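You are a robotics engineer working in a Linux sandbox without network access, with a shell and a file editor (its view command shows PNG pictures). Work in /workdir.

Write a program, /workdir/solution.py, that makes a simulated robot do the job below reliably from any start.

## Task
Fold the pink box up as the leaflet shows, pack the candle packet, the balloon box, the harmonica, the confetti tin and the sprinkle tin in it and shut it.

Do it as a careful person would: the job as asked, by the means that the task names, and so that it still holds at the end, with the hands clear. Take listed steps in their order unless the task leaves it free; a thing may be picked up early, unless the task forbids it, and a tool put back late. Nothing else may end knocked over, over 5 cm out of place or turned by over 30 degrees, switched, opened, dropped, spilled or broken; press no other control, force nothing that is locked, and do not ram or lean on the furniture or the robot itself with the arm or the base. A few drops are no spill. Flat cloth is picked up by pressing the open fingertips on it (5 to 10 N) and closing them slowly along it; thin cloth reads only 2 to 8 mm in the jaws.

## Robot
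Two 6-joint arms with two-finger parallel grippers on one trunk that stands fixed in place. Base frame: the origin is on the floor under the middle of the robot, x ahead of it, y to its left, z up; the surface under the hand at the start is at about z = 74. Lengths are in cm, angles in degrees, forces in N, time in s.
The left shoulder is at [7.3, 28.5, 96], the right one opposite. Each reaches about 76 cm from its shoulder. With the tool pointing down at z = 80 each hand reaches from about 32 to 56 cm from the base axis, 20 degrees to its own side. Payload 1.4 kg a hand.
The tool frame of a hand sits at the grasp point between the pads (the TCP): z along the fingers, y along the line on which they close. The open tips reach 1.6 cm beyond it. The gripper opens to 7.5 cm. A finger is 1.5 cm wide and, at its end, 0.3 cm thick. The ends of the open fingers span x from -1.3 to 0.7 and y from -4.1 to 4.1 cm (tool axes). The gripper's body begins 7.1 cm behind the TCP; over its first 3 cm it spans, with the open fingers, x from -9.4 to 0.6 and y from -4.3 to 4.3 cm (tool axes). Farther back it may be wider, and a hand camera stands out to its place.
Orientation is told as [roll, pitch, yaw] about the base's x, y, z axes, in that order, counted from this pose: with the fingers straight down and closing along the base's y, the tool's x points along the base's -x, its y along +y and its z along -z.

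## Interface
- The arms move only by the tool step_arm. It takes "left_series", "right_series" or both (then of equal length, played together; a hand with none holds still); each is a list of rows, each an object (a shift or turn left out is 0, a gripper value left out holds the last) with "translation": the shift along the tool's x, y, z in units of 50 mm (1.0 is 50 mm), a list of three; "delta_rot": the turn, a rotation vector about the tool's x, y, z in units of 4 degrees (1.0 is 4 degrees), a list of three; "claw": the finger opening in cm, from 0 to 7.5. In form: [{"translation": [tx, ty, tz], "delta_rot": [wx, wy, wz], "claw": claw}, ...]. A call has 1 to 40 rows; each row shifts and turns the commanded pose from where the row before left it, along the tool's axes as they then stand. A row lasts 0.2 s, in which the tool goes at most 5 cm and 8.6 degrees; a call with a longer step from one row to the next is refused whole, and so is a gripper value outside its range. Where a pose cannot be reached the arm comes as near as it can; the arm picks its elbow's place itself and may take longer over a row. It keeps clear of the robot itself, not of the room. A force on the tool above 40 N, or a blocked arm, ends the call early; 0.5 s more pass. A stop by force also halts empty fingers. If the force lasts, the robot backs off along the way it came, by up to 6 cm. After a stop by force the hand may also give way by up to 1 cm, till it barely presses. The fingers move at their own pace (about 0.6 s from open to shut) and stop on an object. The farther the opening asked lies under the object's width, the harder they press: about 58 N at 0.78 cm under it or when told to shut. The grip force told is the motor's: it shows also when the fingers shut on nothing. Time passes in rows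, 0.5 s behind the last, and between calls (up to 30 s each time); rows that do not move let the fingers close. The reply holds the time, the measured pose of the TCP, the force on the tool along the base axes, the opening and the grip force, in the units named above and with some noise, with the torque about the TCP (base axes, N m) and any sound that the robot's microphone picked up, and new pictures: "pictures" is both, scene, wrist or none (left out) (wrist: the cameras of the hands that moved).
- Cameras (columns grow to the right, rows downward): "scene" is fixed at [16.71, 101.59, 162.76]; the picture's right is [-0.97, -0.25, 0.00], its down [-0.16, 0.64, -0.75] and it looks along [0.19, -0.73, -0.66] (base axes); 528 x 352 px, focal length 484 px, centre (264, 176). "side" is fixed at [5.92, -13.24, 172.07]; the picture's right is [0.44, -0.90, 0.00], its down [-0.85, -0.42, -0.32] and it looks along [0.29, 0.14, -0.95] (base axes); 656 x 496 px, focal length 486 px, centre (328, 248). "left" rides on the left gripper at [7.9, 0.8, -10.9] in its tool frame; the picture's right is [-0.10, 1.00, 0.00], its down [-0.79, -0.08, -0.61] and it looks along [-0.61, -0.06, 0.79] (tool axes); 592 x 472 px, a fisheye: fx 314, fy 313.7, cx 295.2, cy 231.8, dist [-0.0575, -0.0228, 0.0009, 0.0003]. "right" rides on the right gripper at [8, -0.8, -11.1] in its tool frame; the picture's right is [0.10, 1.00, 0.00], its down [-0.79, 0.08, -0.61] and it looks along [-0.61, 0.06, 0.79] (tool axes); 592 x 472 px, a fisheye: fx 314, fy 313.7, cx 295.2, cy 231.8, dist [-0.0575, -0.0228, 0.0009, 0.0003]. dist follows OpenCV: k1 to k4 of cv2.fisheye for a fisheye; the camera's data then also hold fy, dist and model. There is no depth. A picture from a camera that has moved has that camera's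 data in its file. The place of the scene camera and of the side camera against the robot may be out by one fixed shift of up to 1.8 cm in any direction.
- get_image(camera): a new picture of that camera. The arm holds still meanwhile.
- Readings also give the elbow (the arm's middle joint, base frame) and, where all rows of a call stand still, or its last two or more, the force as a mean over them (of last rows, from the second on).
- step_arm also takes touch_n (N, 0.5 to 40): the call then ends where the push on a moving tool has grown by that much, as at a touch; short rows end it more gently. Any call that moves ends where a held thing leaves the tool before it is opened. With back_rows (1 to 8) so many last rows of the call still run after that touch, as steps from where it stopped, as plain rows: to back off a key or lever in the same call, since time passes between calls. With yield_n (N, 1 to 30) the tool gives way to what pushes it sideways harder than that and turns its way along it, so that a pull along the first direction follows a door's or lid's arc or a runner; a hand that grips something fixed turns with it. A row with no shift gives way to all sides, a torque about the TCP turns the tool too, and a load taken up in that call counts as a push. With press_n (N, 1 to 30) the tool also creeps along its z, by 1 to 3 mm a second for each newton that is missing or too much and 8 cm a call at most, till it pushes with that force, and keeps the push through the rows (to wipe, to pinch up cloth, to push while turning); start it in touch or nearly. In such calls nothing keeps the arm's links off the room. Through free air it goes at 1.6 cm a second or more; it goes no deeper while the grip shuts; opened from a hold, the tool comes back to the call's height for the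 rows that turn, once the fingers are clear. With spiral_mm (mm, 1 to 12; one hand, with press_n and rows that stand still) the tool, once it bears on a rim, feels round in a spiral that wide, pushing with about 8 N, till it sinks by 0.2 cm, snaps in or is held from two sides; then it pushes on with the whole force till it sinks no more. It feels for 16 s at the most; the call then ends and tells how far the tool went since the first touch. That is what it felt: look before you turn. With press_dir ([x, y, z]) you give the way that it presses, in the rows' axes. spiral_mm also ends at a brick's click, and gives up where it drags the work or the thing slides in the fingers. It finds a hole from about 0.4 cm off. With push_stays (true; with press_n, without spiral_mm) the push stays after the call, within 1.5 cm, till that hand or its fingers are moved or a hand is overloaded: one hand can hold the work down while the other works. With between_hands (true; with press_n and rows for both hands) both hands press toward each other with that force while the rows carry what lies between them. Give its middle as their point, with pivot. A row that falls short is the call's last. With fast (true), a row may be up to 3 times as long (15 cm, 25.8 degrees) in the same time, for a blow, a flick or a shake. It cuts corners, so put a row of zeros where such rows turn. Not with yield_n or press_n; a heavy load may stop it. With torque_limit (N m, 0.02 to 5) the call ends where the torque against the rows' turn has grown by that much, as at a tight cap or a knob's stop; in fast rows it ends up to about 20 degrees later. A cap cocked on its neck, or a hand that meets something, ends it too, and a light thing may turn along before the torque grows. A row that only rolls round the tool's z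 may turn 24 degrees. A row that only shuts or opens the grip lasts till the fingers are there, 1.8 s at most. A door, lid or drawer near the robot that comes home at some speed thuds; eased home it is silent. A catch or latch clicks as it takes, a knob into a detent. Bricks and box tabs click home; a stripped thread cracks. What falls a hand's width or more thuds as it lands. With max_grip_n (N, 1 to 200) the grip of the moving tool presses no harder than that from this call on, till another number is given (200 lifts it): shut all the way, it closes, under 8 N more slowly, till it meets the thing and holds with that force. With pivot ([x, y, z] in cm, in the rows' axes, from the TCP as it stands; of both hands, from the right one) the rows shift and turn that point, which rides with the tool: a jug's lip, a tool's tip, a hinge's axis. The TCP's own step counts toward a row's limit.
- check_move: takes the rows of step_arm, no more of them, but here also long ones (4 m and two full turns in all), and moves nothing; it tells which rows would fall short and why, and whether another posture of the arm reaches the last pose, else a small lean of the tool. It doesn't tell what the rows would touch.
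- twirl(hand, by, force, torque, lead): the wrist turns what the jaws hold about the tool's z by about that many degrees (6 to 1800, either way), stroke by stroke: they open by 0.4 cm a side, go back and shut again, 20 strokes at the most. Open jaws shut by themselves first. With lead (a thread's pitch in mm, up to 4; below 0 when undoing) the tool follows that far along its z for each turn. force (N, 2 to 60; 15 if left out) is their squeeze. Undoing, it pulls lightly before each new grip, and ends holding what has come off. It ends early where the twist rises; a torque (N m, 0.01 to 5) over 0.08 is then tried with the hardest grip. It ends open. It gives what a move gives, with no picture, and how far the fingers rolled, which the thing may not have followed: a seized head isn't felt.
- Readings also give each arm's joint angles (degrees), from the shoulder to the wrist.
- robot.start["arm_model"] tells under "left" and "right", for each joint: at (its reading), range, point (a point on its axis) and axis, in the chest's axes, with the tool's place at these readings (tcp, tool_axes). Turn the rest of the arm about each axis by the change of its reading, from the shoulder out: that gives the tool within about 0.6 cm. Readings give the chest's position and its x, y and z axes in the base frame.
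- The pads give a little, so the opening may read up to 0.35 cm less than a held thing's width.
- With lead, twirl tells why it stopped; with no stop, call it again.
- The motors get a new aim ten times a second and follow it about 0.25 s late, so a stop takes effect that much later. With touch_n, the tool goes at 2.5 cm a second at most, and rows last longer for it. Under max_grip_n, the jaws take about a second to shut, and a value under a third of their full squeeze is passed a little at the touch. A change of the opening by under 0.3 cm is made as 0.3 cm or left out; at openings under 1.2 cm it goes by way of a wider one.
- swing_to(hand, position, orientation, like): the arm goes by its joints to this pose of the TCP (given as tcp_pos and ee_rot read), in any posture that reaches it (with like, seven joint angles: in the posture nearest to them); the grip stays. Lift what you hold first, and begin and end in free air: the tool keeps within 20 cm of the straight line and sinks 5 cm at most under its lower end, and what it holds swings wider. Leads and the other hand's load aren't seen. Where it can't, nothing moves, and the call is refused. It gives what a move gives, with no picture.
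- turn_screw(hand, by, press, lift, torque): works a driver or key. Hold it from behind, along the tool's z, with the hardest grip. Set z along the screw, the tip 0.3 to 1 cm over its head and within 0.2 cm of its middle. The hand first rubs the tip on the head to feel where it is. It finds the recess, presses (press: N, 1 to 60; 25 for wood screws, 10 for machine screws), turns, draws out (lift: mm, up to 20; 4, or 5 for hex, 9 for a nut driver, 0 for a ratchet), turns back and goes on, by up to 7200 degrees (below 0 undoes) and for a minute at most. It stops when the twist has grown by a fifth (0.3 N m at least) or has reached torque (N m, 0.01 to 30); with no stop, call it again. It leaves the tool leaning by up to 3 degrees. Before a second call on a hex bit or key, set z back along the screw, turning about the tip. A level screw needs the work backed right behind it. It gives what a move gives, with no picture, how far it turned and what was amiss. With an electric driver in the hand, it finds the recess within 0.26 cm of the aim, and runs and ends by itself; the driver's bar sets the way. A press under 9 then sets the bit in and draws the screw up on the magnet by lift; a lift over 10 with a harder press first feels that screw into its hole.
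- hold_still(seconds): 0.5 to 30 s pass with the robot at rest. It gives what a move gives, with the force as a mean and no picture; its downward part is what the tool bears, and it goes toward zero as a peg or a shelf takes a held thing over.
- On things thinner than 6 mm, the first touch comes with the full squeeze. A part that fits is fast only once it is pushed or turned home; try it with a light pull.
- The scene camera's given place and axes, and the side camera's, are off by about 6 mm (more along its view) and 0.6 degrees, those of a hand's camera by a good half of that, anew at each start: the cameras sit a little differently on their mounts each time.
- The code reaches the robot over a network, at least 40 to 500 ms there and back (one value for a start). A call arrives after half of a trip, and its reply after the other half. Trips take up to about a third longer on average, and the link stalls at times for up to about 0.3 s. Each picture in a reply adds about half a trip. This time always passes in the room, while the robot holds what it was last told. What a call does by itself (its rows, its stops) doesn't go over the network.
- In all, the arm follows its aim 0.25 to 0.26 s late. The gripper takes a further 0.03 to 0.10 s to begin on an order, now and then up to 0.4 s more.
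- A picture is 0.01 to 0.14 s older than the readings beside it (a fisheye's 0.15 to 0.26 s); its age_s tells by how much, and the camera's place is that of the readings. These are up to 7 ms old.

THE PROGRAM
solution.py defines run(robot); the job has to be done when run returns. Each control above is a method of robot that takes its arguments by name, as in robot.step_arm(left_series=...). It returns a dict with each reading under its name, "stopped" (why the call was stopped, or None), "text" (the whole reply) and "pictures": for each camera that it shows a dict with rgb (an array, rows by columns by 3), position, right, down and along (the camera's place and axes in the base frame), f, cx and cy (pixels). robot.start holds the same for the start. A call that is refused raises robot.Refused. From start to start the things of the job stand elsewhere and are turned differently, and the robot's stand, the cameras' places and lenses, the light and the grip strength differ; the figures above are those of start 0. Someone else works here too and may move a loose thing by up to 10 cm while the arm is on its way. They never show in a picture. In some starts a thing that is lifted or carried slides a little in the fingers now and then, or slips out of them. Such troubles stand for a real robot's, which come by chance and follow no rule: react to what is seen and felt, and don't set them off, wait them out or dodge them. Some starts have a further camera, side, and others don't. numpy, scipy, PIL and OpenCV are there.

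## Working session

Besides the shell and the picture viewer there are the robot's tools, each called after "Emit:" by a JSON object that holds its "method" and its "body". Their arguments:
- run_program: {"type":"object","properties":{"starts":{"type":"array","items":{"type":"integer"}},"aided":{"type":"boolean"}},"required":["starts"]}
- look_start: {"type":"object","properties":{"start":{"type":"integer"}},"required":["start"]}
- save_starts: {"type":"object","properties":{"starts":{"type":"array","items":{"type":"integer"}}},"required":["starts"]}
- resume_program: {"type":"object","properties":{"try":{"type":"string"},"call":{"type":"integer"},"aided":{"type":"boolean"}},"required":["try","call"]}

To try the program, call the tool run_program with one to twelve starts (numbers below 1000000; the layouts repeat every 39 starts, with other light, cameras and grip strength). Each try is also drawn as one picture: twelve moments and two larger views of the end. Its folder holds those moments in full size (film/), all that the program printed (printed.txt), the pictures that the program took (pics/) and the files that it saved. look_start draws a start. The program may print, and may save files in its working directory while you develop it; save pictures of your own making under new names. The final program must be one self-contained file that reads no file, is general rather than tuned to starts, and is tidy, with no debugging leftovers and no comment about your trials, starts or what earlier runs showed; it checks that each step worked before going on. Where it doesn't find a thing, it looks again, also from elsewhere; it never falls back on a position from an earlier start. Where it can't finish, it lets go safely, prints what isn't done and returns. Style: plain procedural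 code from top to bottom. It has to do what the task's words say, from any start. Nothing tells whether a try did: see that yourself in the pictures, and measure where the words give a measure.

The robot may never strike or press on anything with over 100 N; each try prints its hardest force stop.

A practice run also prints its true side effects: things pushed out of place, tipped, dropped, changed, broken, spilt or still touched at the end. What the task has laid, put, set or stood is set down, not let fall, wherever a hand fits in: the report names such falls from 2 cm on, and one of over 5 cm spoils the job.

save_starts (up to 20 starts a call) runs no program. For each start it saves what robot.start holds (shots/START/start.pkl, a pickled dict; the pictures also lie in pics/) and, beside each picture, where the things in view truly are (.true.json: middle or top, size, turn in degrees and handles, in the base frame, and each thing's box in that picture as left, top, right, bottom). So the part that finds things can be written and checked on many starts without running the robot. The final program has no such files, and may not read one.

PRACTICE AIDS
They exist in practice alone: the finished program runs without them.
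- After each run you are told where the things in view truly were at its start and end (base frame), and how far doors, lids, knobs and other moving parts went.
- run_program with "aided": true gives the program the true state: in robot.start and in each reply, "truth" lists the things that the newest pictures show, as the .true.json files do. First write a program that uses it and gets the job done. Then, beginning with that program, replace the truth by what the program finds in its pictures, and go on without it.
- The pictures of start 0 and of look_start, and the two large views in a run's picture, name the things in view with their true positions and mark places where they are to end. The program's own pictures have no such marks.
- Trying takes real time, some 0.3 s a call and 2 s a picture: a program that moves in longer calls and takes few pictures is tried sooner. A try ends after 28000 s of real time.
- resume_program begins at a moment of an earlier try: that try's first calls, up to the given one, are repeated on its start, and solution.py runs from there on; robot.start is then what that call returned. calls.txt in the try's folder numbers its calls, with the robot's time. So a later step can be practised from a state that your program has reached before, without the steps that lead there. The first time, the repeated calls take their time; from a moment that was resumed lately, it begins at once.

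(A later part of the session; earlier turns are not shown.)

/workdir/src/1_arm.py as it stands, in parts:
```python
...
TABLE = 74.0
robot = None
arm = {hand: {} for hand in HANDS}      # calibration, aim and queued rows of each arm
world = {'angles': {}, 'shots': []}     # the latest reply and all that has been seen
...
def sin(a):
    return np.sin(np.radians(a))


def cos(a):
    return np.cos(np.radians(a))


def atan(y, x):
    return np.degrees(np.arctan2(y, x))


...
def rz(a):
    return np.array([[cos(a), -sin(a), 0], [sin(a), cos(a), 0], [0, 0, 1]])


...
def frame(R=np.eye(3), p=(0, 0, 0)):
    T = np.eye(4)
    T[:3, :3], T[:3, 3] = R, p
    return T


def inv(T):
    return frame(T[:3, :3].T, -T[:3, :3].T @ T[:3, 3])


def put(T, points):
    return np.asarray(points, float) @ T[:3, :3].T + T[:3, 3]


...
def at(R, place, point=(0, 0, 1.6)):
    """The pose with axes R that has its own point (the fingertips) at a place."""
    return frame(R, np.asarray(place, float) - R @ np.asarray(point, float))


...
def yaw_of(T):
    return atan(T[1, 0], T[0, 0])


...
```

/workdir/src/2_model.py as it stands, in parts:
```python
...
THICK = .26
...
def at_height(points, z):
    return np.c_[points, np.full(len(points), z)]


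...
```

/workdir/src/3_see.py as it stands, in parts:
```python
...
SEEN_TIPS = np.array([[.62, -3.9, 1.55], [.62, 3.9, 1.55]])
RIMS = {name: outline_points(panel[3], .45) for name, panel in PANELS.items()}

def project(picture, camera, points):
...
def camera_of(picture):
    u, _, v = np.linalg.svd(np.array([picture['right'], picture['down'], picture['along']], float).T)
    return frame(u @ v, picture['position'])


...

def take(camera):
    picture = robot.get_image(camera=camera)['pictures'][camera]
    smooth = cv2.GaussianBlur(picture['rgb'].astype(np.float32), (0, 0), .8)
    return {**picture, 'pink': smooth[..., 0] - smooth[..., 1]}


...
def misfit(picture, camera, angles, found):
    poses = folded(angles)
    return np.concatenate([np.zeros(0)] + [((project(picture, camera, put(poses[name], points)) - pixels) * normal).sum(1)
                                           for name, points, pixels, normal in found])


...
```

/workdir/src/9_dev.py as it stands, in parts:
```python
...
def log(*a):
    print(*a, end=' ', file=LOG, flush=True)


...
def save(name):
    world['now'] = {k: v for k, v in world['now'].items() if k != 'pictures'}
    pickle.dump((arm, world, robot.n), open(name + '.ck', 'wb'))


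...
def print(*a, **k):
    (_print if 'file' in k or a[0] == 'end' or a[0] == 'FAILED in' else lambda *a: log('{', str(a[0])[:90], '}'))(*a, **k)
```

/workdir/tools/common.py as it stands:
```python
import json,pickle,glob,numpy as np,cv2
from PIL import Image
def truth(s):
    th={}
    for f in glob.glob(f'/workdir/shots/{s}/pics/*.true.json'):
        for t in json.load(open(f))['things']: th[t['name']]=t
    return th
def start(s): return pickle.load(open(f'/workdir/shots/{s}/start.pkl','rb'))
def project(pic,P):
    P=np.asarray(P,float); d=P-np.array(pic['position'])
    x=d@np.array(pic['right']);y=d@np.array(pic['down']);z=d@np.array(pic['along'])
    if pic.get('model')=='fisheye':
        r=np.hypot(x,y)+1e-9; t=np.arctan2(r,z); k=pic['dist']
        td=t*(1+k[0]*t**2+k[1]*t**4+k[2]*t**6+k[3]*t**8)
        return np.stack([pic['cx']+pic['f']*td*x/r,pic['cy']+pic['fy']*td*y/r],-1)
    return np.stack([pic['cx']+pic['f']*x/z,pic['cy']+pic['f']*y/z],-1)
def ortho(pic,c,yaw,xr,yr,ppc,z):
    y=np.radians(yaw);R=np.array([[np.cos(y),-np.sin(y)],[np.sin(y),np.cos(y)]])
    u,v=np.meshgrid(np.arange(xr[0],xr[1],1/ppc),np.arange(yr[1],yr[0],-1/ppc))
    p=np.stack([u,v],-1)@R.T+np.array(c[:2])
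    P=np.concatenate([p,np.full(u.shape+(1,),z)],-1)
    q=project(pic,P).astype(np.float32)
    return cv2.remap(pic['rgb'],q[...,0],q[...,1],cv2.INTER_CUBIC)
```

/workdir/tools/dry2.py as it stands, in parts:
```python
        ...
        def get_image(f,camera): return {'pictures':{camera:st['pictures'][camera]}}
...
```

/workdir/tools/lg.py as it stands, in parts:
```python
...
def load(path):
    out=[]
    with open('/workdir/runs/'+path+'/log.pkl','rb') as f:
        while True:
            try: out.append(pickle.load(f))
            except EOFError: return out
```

View /workdir/tmp/a.png

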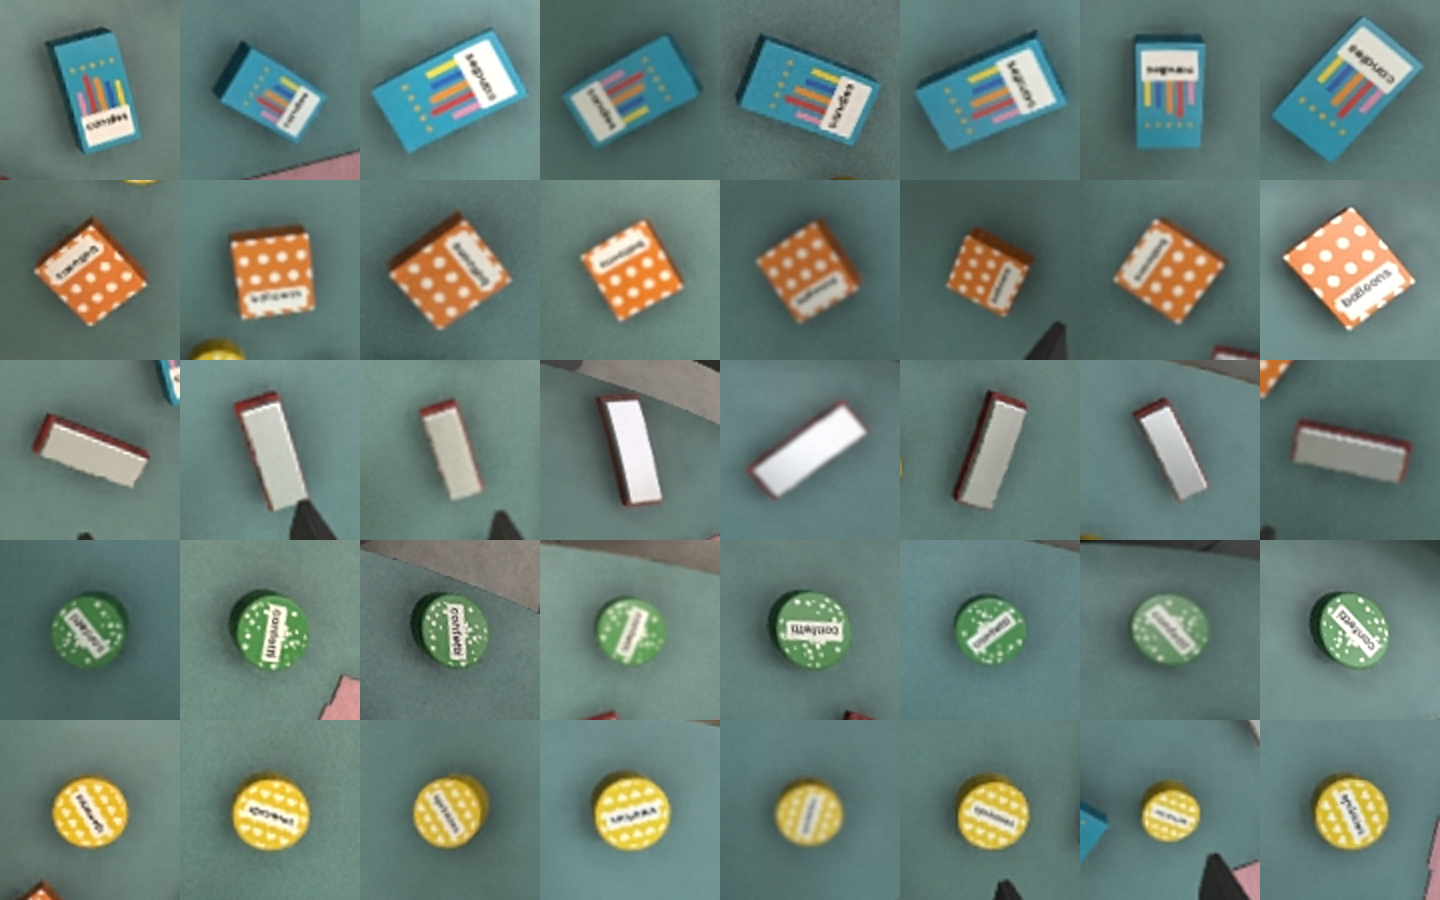

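```bash
cd /workdir; cat > src/5_items.py <<'E'


# ---------------------------------------------------------------- the things to pack

# Length, width and height of each thing, and its place on the box's floor.
THINGS = {'candle packet': ((7., 4., 1.7), (3.6, -1.75)), 'balloon box': ((5., 4.5, 1.8), (-5.6, 1.9)),
          'harmonica': ((7., 2.5, 1.7), (-4.7, -2.55)), 'confetti tin': ((4.4, 4.4, 1.7), (4.7, 3.)),
          'sprinkle tin': ((4., 4., 1.8), (-.3, 3.5))}
AROUND = np.array([(cos(a), sin(a)) for a in np.arange(0, 360, 11.25)])
LOW, HIGH = 2.6, 5.1        # carrying heights over the other things and over the walls


def footprint(name):
    half = np.array(THINGS[name][0][:2]) / 2
    return half * AROUND / (1 if 'tin' in name else np.abs(AROUND).max(1, keepdims=True))


def distance_to(name, T, points):
    """How far points of the table lie outside a thing's footprint."""
    local = np.abs((points - T[:2, 3]) @ T[:2, :2])
    half = np.array(THINGS[name][0][:2]) / 2
    return np.linalg.norm(local, axis=-1) - half[0] if 'tin' in name else (local - half).max(-1)


def fit_thing(name, blob, viewer):
    """Lays a thing's silhouette round a blob of points at the height of its top; returns its pose and the misfit."""
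    level, reach = TABLE + 1.75, (blob @ AROUND.T).max(0)
    floor = TABLE + THICK * on_floor(blob.mean(0))
    heights = [THINGS[name][0][2]] + [0.] * (name != 'harmonica')
    body = np.concatenate([at_height(footprint(name), z) for z in heights])

    def errors(x):
        rays = put(frame(rz(x[2]), [x[0], x[1], floor]), body) - viewer
        shadow = viewer[:2] + rays[:, :2] * (level - viewer[2]) / rays[:, 2:]
        return np.r_[(shadow @ AROUND.T).max(0) + x[3] - reach, 2 * x[3]]

    side = cv2.minAreaRect(blob.astype(np.float32))[2]
    best = min((least_squares(errors, [*blob.mean(0), yaw, 0], loss='soft_l1', f_scale=.1, x_scale=[1, 1, 20, 1])
                for yaw in (side, side + 90)), key=lambda fit: fit.cost)
    return frame(rz(best.x[2]), [*best.x[:2], floor]), np.sqrt(np.mean(best.fun ** 2)) + abs(best.x[3]) / 3


def find_things(picture, camera):
    """The things that show whole in a picture, each told by its colour and its size."""
    step, found = .125, {}
    red, blue, light = np.moveaxis(from_above(picture, camera, picture['hues'], TABLE + 1.75, step), -1, 0)
    masks = {'candle packet': (blue - red > .48) & (blue > .03), 'balloon box': (red > .31) & (blue < -.24),
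             'harmonica': (np.abs(red - .04) < .16) & (np.abs(blue + .04) < .15) & (light > .7),
             'confetti tin': (red < -.1) & (blue < -.19), 'sprinkle tin': (np.abs(red - .12) < .19) & (blue < -.4)}
    for name, mask in masks.items():
        mask = cv2.medianBlur((mask & (light > .12)).astype(np.uint8), 3)
        joined = mask if name == 'harmonica' else cv2.dilate(mask, np.ones((5, 5), np.uint8))
        _, labels, stats, _ = cv2.connectedComponentsWithStats(joined)
        area, fits = np.prod(THINGS[name][0][:2]) / step ** 2, []
        for k in np.nonzero((stats[:, 4] > .5 * area) & (stats[:, 4] < 3 * area))[0]:
            blob = np.argwhere((labels == k) & (mask > 0)) * step + MAP_CORNER
            if len(blob) > .3 * area and blob[:, 0].mean() < world['far'] + 6 * (blob[:, 1].mean() < 0) + 12:
                fits.append(fit_thing(name, blob, camera[:3, 3]))
        if fits and min(misfit for _, misfit in fits) < .25:
            found[name] = min(fits, key=lambda fit: fit[1])[0]
    return found


def on_floor(place):
    x, y, _ = put(inv(world['box']), [*place[:2], TABLE])
    return abs(x) < 9 and abs(y) < 6.3
E
python - <<'E'
import re
s=open('/workdir/src/3_see.py').read()
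s=s.replace('''def take(camera):
    picture = robot.get_image(camera=camera)['pictures'][camera]
    smooth = cv2.GaussianBlur(picture['rgb'].astype(np.float32), (0, 0), .8)
    return {**picture, 'pink': smooth[..., 0] - smooth[..., 1]}
''','''def coloured(picture, hand):
    """Adds to a picture how pink it is and its hues: red and blue against green, and the brightness against the table's."""
    smooth = cv2.GaussianBlur(picture['rgb'].astype(np.float32), (0, 0), .8) + 4
    teal = (smooth[..., 1] > 1.13 * smooth[..., 0]) & (smooth[..., 1] > 45)
    if teal.mean() > .08:
        arm[hand]['white'] = np.median(smooth[teal], 0) / TEAL
    red, green, blue = np.moveaxis(smooth / arm[hand].get('white', 110), -1, 0)
    return {**picture, 'pink': smooth[..., 0] - smooth[..., 1],
            'hues': np.dstack([np.log(red / green), np.log(blue / green), (red + green + blue) / 3]).astype(np.float32)}


def take(hand):
    return coloured(robot.get_image(camera=hand)['pictures'][hand], hand)


def from_above(picture, camera, image, z, step):
    """An image of a picture laid onto the level z; its rows run along x and its columns along y."""
    x, y = np.meshgrid(*(np.arange(a, a + size, step) for a, size in zip(MAP_CORNER, MAP_SIZE)), indexing='ij')
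    pixels = project(picture, camera, np.dstack([x, y, np.full(x.shape, z)])).astype(np.float32)
    return cv2.remap(image, pixels, None, cv2.INTER_LINEAR)
''')
s=s.replace('''RIMS = {''','''TEAL = np.array([.77, 1., .955])
MAP_CORNER, MAP_SIZE = np.array([10., -48.]), (72, 110)
RIMS = {''')
open('/workdir/src/3_see.py','w').write(s)
E
cat > tools/things_test.py <<'E'
import sys,time;sys.path.insert(0,'tools')
from common import *; from sol import M
M.world.update(box=M.frame(p=[0,0,74]),far=70)
tot={n:[0,0] for n in M.THINGS}
for s in range(39):
    st=start(s);t0=time.time()
    for h in ('right','left'):
        p=M.coloured(st['pictures'][h],h);cam=M.camera_of(p)
        tr={t['name']:t for t in json.load(open(f'shots/{s}/pics/000_{h}.true.json'))['things']}; T=truth(s)
        f=M.find_things(p,cam);out=[]
        for n in M.THINGS:
            if n in f:
                d=f[n][:2,3]-T[n]['centre'][:2]; dy=(M.yaw_of(f[n])-T[n]['yaw']+(n!='harmonica')*90+90)%180-90
                out.append(f"{n[:3]} {d[0]:.1f},{d[1]:.1f}"+('' if 'tin' in n else f'/{dy:.0f}')+('  FALSE' if np.hypot(*d)>6 else ''));tot[n][0]+=1
            elif n in tr and 'box' in tr[n]: out.append(f"{n[:3]} MISS{tr[n]['box'][:2]}");tot[n][1]+=1
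        if h=='right' or any('FALSE' in o for o in out): print(s,h[0],' | '.join(out))
print(tot,time.time()-t0)
E
python tools/things_test.py
```

```text
0 r can -0.3,0.1/1 | bal 0.2,0.5/1 | har -0.4,0.2/7 | con 0.0,1.0 | spr 0.2,0.1
1 r can -0.6,-0.3/3 | bal MISS[253, 202] | har MISS[159, 209] | con 0.7,-0.7 | spr -0.0,0.0
2 r can MISS[463, 273] | har MISS[425, 245] | con -2.2,-3.0 | spr MISS[472, 235]
3 r can -0.1,1.9/-2 | bal MISS[492, 228] | har -0.5,2.2/1 | con MISS[606, 176] | spr -0.3,3.5
4 r can MISS[338, 269] | bal MISS[260, 239] | har MISS[351, 205] | con -0.4,1.5 | spr 0.1,1.4
5 r can 0.6,1.9/-3 | bal MISS[270, 218] | har 0.9,1.6/-5 | con MISS[368, 236] | spr -0.0,2.2
6 r can MISS[483, 243] | bal MISS[457, 290] | con MISS[495, 301] | spr MISS[432, 261]
6 l can MISS[159, 229] | har -0.9,6.5/5  FALSE | con -2.0,3.5 | spr MISS[111, 256]
7 r can -0.3,1.1/-3 | bal MISS[345, 127] | har MISS[383, 199] | con 0.6,1.0 | spr 0.4,1.1
8 r can -0.8,0.1/1 | bal MISS[317, 119] | har -1.8,0.0/1 | con -1.1,0.5
9 r can 0.9,0.0/1 | bal MISS[297, 243] | har 0.9,-0.0/2 | con 0.8,-0.0 | spr 1.1,0.1
10 r can 1.1,0.9/3 | bal MISS[348, 304] | har MISS[308, 265] | con 3.2,2.0 | spr 0.4,1.3
11 r can -0.6,-2.1/-5 | bal MISS[283, 315] | har -0.4,-1.2/-5 | con 0.2,-2.3 | spr 0.3,-0.6
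12 r can MISS[325, 215] | bal MISS[212, 75] | har 1.2,0.0/1 | con 1.7,0.1 | spr 1.7,0.3
13 r can -0.9,0.4/-0 | bal MISS[295, 213] | har MISS[408, 15] | con MISS[355, 242] | spr -1.7,0.7
14 r can MISS[187, 209] | bal MISS[176, 104] | har 0.5,1.0/-0 | con 1.5,0.7 | spr 0.9,0.9
15 r can 1.4,0.9/0 | bal 2.4,1.9/3 | har 1.1,1.3/2 | con 1.1,1.0 | spr 1.4,1.4
16 r can 0.6,1.3/-1 | bal 2.2,1.4/-2 | har 1.0,1.4/-4 | con 0.8,1.7 | spr 0.8,1.1
17 r can -0.7,-0.5/-1 | bal MISS[190, 183] | har -0.5,-0.6/-3 | con -0.8,-0.8 | spr -0.6,-0.6
18 r can -0.4,0.1/-2 | bal MISS[151, 137] | con 0.1,-0.3 | spr -0.0,0.0
19 r can -0.5,0.4/6 | bal MISS[176, 61] | har 0.8,0.9/6 | con -0.0,-0.4 | spr 1.0,2.7
20 r can 0.4,2.2/-5 | bal MISS[329, 31] | har 1.7,2.2/-3 | con 2.1,2.9 | spr 3.0,1.3
21 r can MISS[503, 194] | bal MISS[533, 222] | har MISS[434, 256] | con 1.0,0.6 | spr 0.9,0.8
22 r can -0.2,0.6/-5 | bal 0.0,-0.5/-6 | har 1.2,0.7/-7 | con MISS[347, 183] | spr 0.7,0.3
23 r can MISS[336, -30] | bal MISS[349, 201] | har 1.0,1.1/3 | con 1.0,1.2 | spr 0.8,0.8
24 r can -0.1,0.8/-2 | bal MISS[299, 250] | har -0.0,1.1/-2 | con MISS[404, 221] | spr MISS[366, 264]
25 r can MISS[432, 267] | bal MISS[529, 215] | har -1.7,0.7/3 | con -2.0,0.4 | spr -1.5,1.9
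26 r can -1.2,-0.2/-2 | bal MISS[308, 232] | har -1.2,0.4/0 | con MISS[210, 257] | spr -0.6,0.7
27 r can 0.3,2.0/-1 | bal 0.8,2.0/1 | har -0.2,2.0/3 | con 0.2,1.6 | spr 0.2,1.7
27 l can 1.1,-5.3/-7 | bal MISS[104, 258] | har 0.7,-3.3/-3 | con 0.3,-6.0 | spr 1.1,-7.7  FALSE
28 r can 0.7,1.3/2 | bal MISS[319, 192] | har 0.4,0.9/2 | con -0.1,0.9 | spr 0.1,1.2
29 r can 0.4,0.3/0 | bal MISS[332, 176] | har -0.0,-0.3/1 | con 0.2,0.1
30 r can MISS[148, 196] | bal MISS[301, 120] | har 0.7,1.2/2 | con 1.8,2.8 | spr -0.1,0.9
31 r can MISS[441, 269] | bal MISS[494, 281] | har -4.3,-0.3/-6 | con -2.9,0.6 | spr MISS[494, 304]
32 r can MISS[194, 206] | bal MISS[329, 215] | har -2.0,0.5/-0 | con -1.7,0.7 | spr -2.6,0.8
33 r can 0.1,-0.2/-3 | bal MISS[206, 269] | har 0.2,-0.8/-8 | con MISS[355, 297] | spr 1.2,-1.2
34 r can MISS[440, 272] | har MISS[503, 183] | con -1.1,-1.9 | spr MISS[467, 323]
35 r can 0.7,0.8/2 | bal MISS[305, 176] | har 1.0,1.4/2 | con 0.6,1.8 | spr 0.6,1.5
36 r can 1.3,0.4/-1 | bal MISS[392, 68] | har 1.6,-0.1/0 | con 2.6,0.0 | spr MISS[349, 201]
37 r can MISS[320, 123] | bal MISS[275, 212] | har MISS[177, 173] | con 0.1,4.5 | spr 0.7,6.3  FALSE
38 r can MISS[531, 192] | bal MISS[457, 265] | har MISS[531, 253] | con -1.1,5.7 | spr -2.6,5.9  FALSE
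{'candle packet': [41, 35], 'balloon box': [7, 63], 'harmonica': [56, 18], 'confetti tin': [56, 12], 'sprinkle tin': [59, 11]} 0.23905491828918457
```

```bash
cd /workdir; cat > tmp/t.py <<'E'
import sys,time;sys.path.insert(0,'tools')
from common import *; from sol import M
im=np.zeros((2,3,440,440),np.float32)
for s in range(39):
    st=start(s);p=M.coloured(st['pictures']['right'],'right')
    tr={t['name']:t for t in json.load(open(f'shots/{s}/pics/000_right.true.json'))['things']}
    for k,n in enumerate(list(M.THINGS)+['pink box']):
        if n in tr and 'box' in tr[n]:
            l,t,r,b=tr[n]['box'];H=p['hues'][max(t,0):b,max(l,0):r].reshape(-1,3)
            if k==5: H=H[::40]
            u=np.clip((H[:,0]*160+220).astype(int),0,439);v=np.clip((120-H[:,1]*160).astype(int),0,439);np.add.at(im[k//3,k%3],(v,u),1)
out=[]
for a in im.reshape(6,440,440):
    g=np.clip(np.log1p(cv2.GaussianBlur(a,(0,0),1)*3)*70,0,255).astype(np.uint8);g=cv2.cvtColor(g,cv2.COLOR_GRAY2RGB)
    for x in np.arange(-1.25,1.3,.25): cv2.line(g,(int(220+160*x),0),(int(220+160*x),439),(255,0,0) if x==0 else (0,60,110),1);cv2.line(g,(0,int(120-160*(x-.5))),(439,int(120-160*(x-.5))),(255,0,0) if x==.5 else (0,60,110),1)
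    out.append(g)
Image.fromarray(np.vstack([np.hstack(out[:3]),np.hstack(out[3:])])).save('tmp/a.png')
E
python tmp/t.py
```

```text
(no output)
```

View /workdir/tmp/a.png

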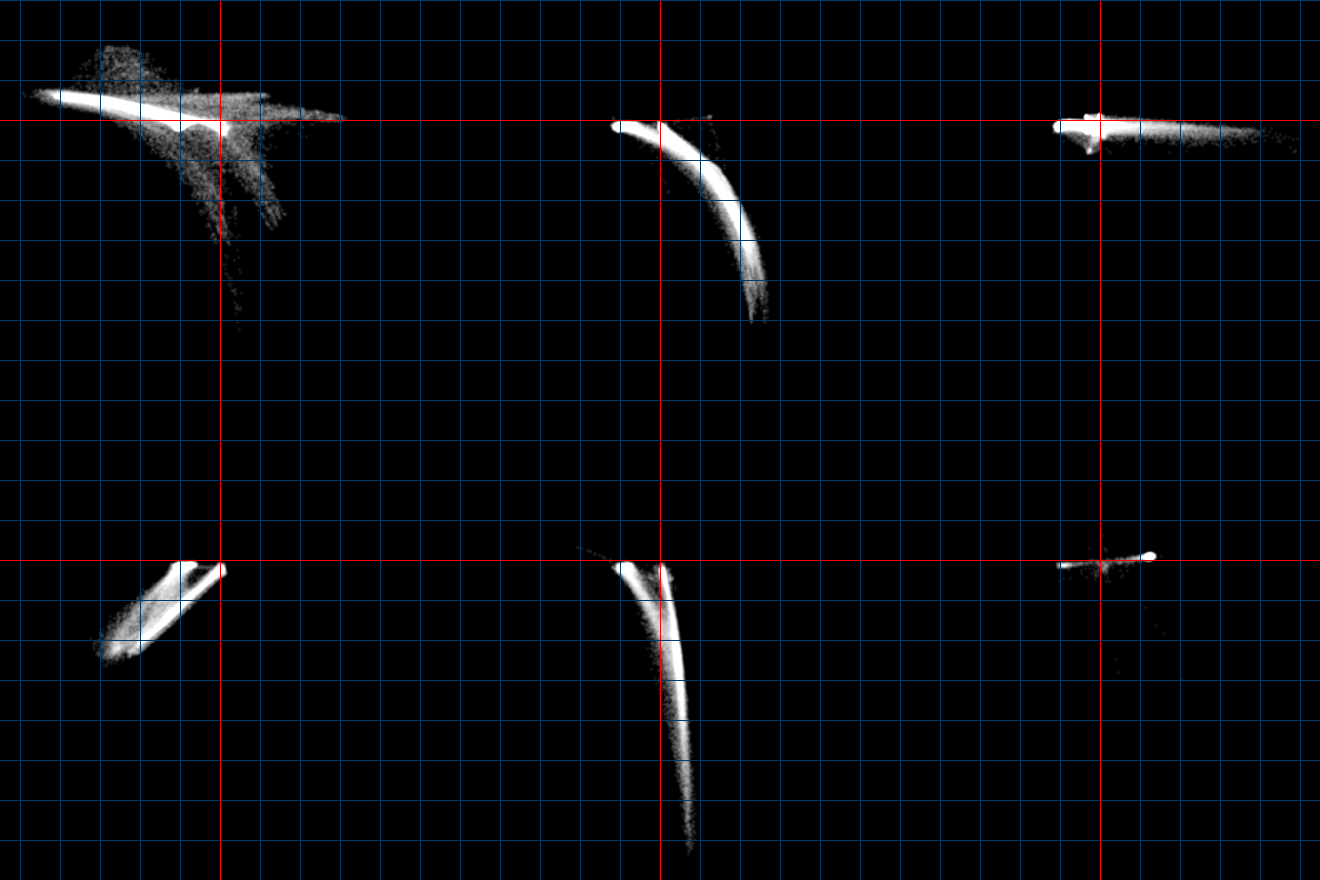

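```bash
cd /workdir; python - <<'E'
s=open('/workdir/src/5_items.py').read()
a=s.index("    masks = {");b=s.index("def on_floor")
s=s[:a]+'''    hue, strong = atan(blue, red), np.hypot(red, blue) > .24
    white = (np.abs(red - .04) < .16) & (np.abs(blue + .04) < .15) & (light > .7)
    masks = {'candle packet': (blue - red > .44) & (blue > .015), 'balloon box': strong & (hue > -68) & (hue < -25),
             'harmonica': white, 'confetti tin': strong & (hue < -118) & (blue < -.17),
             'sprinkle tin': strong & (hue > -108) & (hue < -72)}
    for name, mask in masks.items():
        mask = cv2.medianBlur((mask & (light > .12)).astype(np.uint8), 3)
        joined = mask if name == 'harmonica' else cv2.dilate(mask, np.ones((5, 5), np.uint8))
        _, labels, stats, _ = cv2.connectedComponentsWithStats(joined)
        area, fits = np.prod(THINGS[name][0][:2]) / step ** 2, []
        for k in np.nonzero((stats[:, 4] > .5 * area) & (stats[:, 4] < 3 * area))[0]:
            blob = np.argwhere((labels == k) & ((mask > 0) | white)) * step + MAP_CORNER
            if mask[labels == k].sum() > .25 * area:
                fits.append(fit_thing(name, blob, camera[:3, 3]))
        if fits and min(misfit for _, misfit in fits) < .4:
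            found[name] = min(fits, key=lambda fit: fit[1])
    return found


'''+s[b:]
open('/workdir/src/5_items.py','w').write(s)
s=open('/workdir/tools/things_test.py').read()
s=s.replace("f[n][:2,3]","f[n][0][:2,3]").replace("yaw_of(f[n])","yaw_of(f[n][0])").replace('{d[1]:.1f}"','{d[1]:.1f} e{100*f[n][1]:.0f}"')
open('/workdir/tools/things_test.py','w').write(s)
E
python tools/things_test.py
```

```text
0 r can -0.3,0.1 e13/1 | bal 0.2,0.5 e6/3 | har -0.4,0.2 e20/7 | con 0.0,1.0 e6 | spr 0.2,0.1 e5
1 r can -0.5,-0.3 e13/3 | bal 0.6,-0.0 e8/2 | har MISS[159, 209] | con 0.7,-0.7 e6 | spr 0.0,0.0 e11
2 r can -4.3,-3.6 e34/6 | har MISS[425, 245] | con -2.2,-3.0 e14 | spr -3.3,-3.4 e13
3 r can -0.1,1.9 e15/-2 | bal -0.1,2.1 e12/-1 | har -0.5,2.2 e20/1 | con MISS[606, 176] | spr -0.4,4.0 e24
4 r can MISS[338, 269] | bal 0.9,2.2 e8/1 | har MISS[351, 205] | con -0.4,1.5 e5 | spr 0.1,1.4 e7
5 r can 0.6,1.9 e14/-3 | bal 1.1,1.2 e8/-3 | har 0.9,1.6 e16/-5 | con MISS[368, 236] | spr -0.0,2.2 e5
6 r can MISS[483, 243] | bal MISS[457, 290] | con -3.4,2.0 e24 | spr MISS[432, 261]
6 l can MISS[159, 229] | har -0.9,6.5 e17/5  FALSE | con -2.0,3.5 e14 | spr -0.6,4.7 e11
7 r can -0.3,1.1 e9/-3 | bal 0.3,1.3 e11/-2 | har MISS[383, 199] | con 0.6,1.0 e5 | spr 0.4,1.1 e9
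8 r can -0.8,0.2 e15/2 | bal -0.7,-0.1 e8/3 | har -1.8,0.0 e17/1 | con -1.1,0.5 e11
9 r can 0.9,0.0 e9/1 | bal 1.6,0.1 e14/2 | har 0.9,-0.0 e17/2 | con 0.8,-0.0 e7 | spr 1.1,0.1 e8
10 r can 1.1,0.9 e9/2 | bal MISS[348, 304] | har 1.6,2.5 e26/8 | con 3.2,2.0 e16 | spr 0.3,1.4 e11
11 r can -0.6,-2.1 e9/-5 | bal 0.2,-3.1 e13/-2 | har -0.4,-1.2 e12/-5 | con 0.2,-2.3 e6 | spr 0.3,-0.6 e8
12 r can MISS[325, 215] | bal 1.7,0.5 e7/-1 | har 1.2,0.0 e7/1 | con 1.8,0.0 e10 | spr 1.7,0.3 e5
13 r can -0.9,0.4 e16/-0 | bal -1.3,0.5 e14/-0 | har MISS[408, 15] | con MISS[355, 242] | spr -1.6,0.7 e5
14 r can MISS[187, 209] | bal 0.5,0.9 e11/-2 | har 0.5,1.0 e8/-0 | con 1.5,0.7 e6 | spr 0.9,0.9 e9
15 r can 1.4,0.9 e8/1 | bal 2.5,2.0 e19/3 | har 1.1,1.3 e10/2 | con 1.1,1.0 e7 | spr 1.4,1.4 e6
16 r can 0.6,1.3 e7/-2 | bal 2.2,1.4 e21/-3 | har 1.0,1.4 e20/-4 | con 0.8,1.7 e4 | spr 0.8,1.1 e9
17 r can -0.7,-0.5 e13/-1 | bal MISS[190, 183] | har -0.5,-0.6 e15/-3 | con -0.8,-0.8 e7 | spr -0.6,-0.6 e7
18 r can -0.3,0.1 e12/-2 | bal -0.6,0.3 e13/-1 | con 0.1,-0.3 e7 | spr 0.0,0.0 e6
19 r can -0.5,0.4 e11/6 | bal 1.3,0.1 e8/5 | har 0.8,0.9 e15/6 | con -0.1,-0.5 e7 | spr 1.1,2.7 e6
20 r can 0.4,2.2 e11/-5 | bal 1.3,2.7 e8/-4 | har 1.7,2.2 e12/-3 | con 2.0,3.0 e7 | spr 3.0,1.3 e14
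21 r can MISS[503, 194] | bal 1.5,1.4 e34/0 | har MISS[434, 256] | con 1.0,0.6 e8 | spr 1.0,1.0 e11
22 r can -0.2,0.7 e10/-5 | bal 0.1,-0.5 e9/-4 | har 1.2,0.7 e20/-7 | con 0.9,-0.5 e27 | spr 0.7,0.3 e5
23 r can MISS[336, -30] | bal 1.6,1.0 e26/-1 | har 1.0,1.1 e14/3 | con 1.0,1.2 e5 | spr 0.7,0.8 e8
24 r can -0.1,0.8 e8/-2 | bal 1.0,0.5 e15/-1 | har -0.0,1.1 e9/-2 | con MISS[404, 221] | spr MISS[366, 264]
25 r can MISS[432, 267] | bal -1.7,1.1 e21/-5 | har -1.7,0.7 e17/3 | con -2.0,0.4 e15 | spr -1.6,2.2 e15
26 r can -1.2,-0.2 e17/-4 | bal -1.0,0.2 e11/-1 | har -1.2,0.4 e24/0 | con MISS[210, 257] | spr -0.6,0.7 e8
27 r can 0.3,1.9 e4/-0 | bal 0.9,2.1 e16/2 | har -0.2,2.0 e15/3 | con 0.2,1.6 e5 | spr 0.3,1.7 e7
28 r can 0.7,1.3 e5/1 | bal 0.8,1.7 e13/2 | har 0.4,0.9 e7/2 | con -0.1,0.9 e6 | spr 0.1,1.2 e8
29 r can 0.4,0.3 e12/0 | bal 0.1,0.4 e6/2 | har -0.0,-0.3 e8/1 | con 0.2,0.1 e7
30 r can MISS[148, 196] | bal 1.1,1.9 e10/4 | har 0.7,1.2 e8/2 | con 1.8,2.8 e10 | spr -0.1,1.2 e11
31 r can MISS[441, 269] | bal MISS[494, 281] | har -4.3,-0.3 e19/-6 | con -2.9,0.6 e12 | spr -6.2,0.2 e17  FALSE
32 r can MISS[194, 206] | bal -2.7,0.6 e9/1 | har -2.0,0.5 e6/-0 | con -1.7,0.7 e9 | spr -2.5,0.8 e4
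33 r can 0.1,-0.2 e8/-3 | bal -0.4,-0.6 e24/-4 | har 0.2,-0.8 e20/-8 | con MISS[355, 297] | spr 1.4,-1.2 e12
34 r can MISS[440, 272] | har -0.8,-2.8 e30/7 | con -1.1,-1.9 e15 | spr MISS[467, 323]
35 r can 0.7,0.8 e15/2 | bal 0.7,1.3 e8/1 | har 1.0,1.4 e22/2 | con 0.6,1.8 e8 | spr 0.6,1.5 e6
36 r can 1.3,0.3 e11/-1 | bal 1.7,0.3 e6/0 | har 1.6,-0.1 e9/0 | con 2.7,0.0 e20 | spr 2.0,-0.1 e30
37 r can MISS[320, 123] | bal 0.5,4.6 e16/1 | har 0.5,4.4 e26/-3 | con 0.1,4.5 e23 | spr 0.9,6.2 e26  FALSE
38 r can MISS[531, 192] | bal -1.2,4.4 e18/6 | har -1.9,5.8 e40/9  FALSE | con -1.0,5.7 e11 | spr -2.5,6.2 e32  FALSE
{'candle packet': [47, 29], 'balloon box': [57, 13], 'harmonica': [67, 7], 'confetti tin': [58, 10], 'sprinkle tin': [63, 7]} 0.25672364234924316
```

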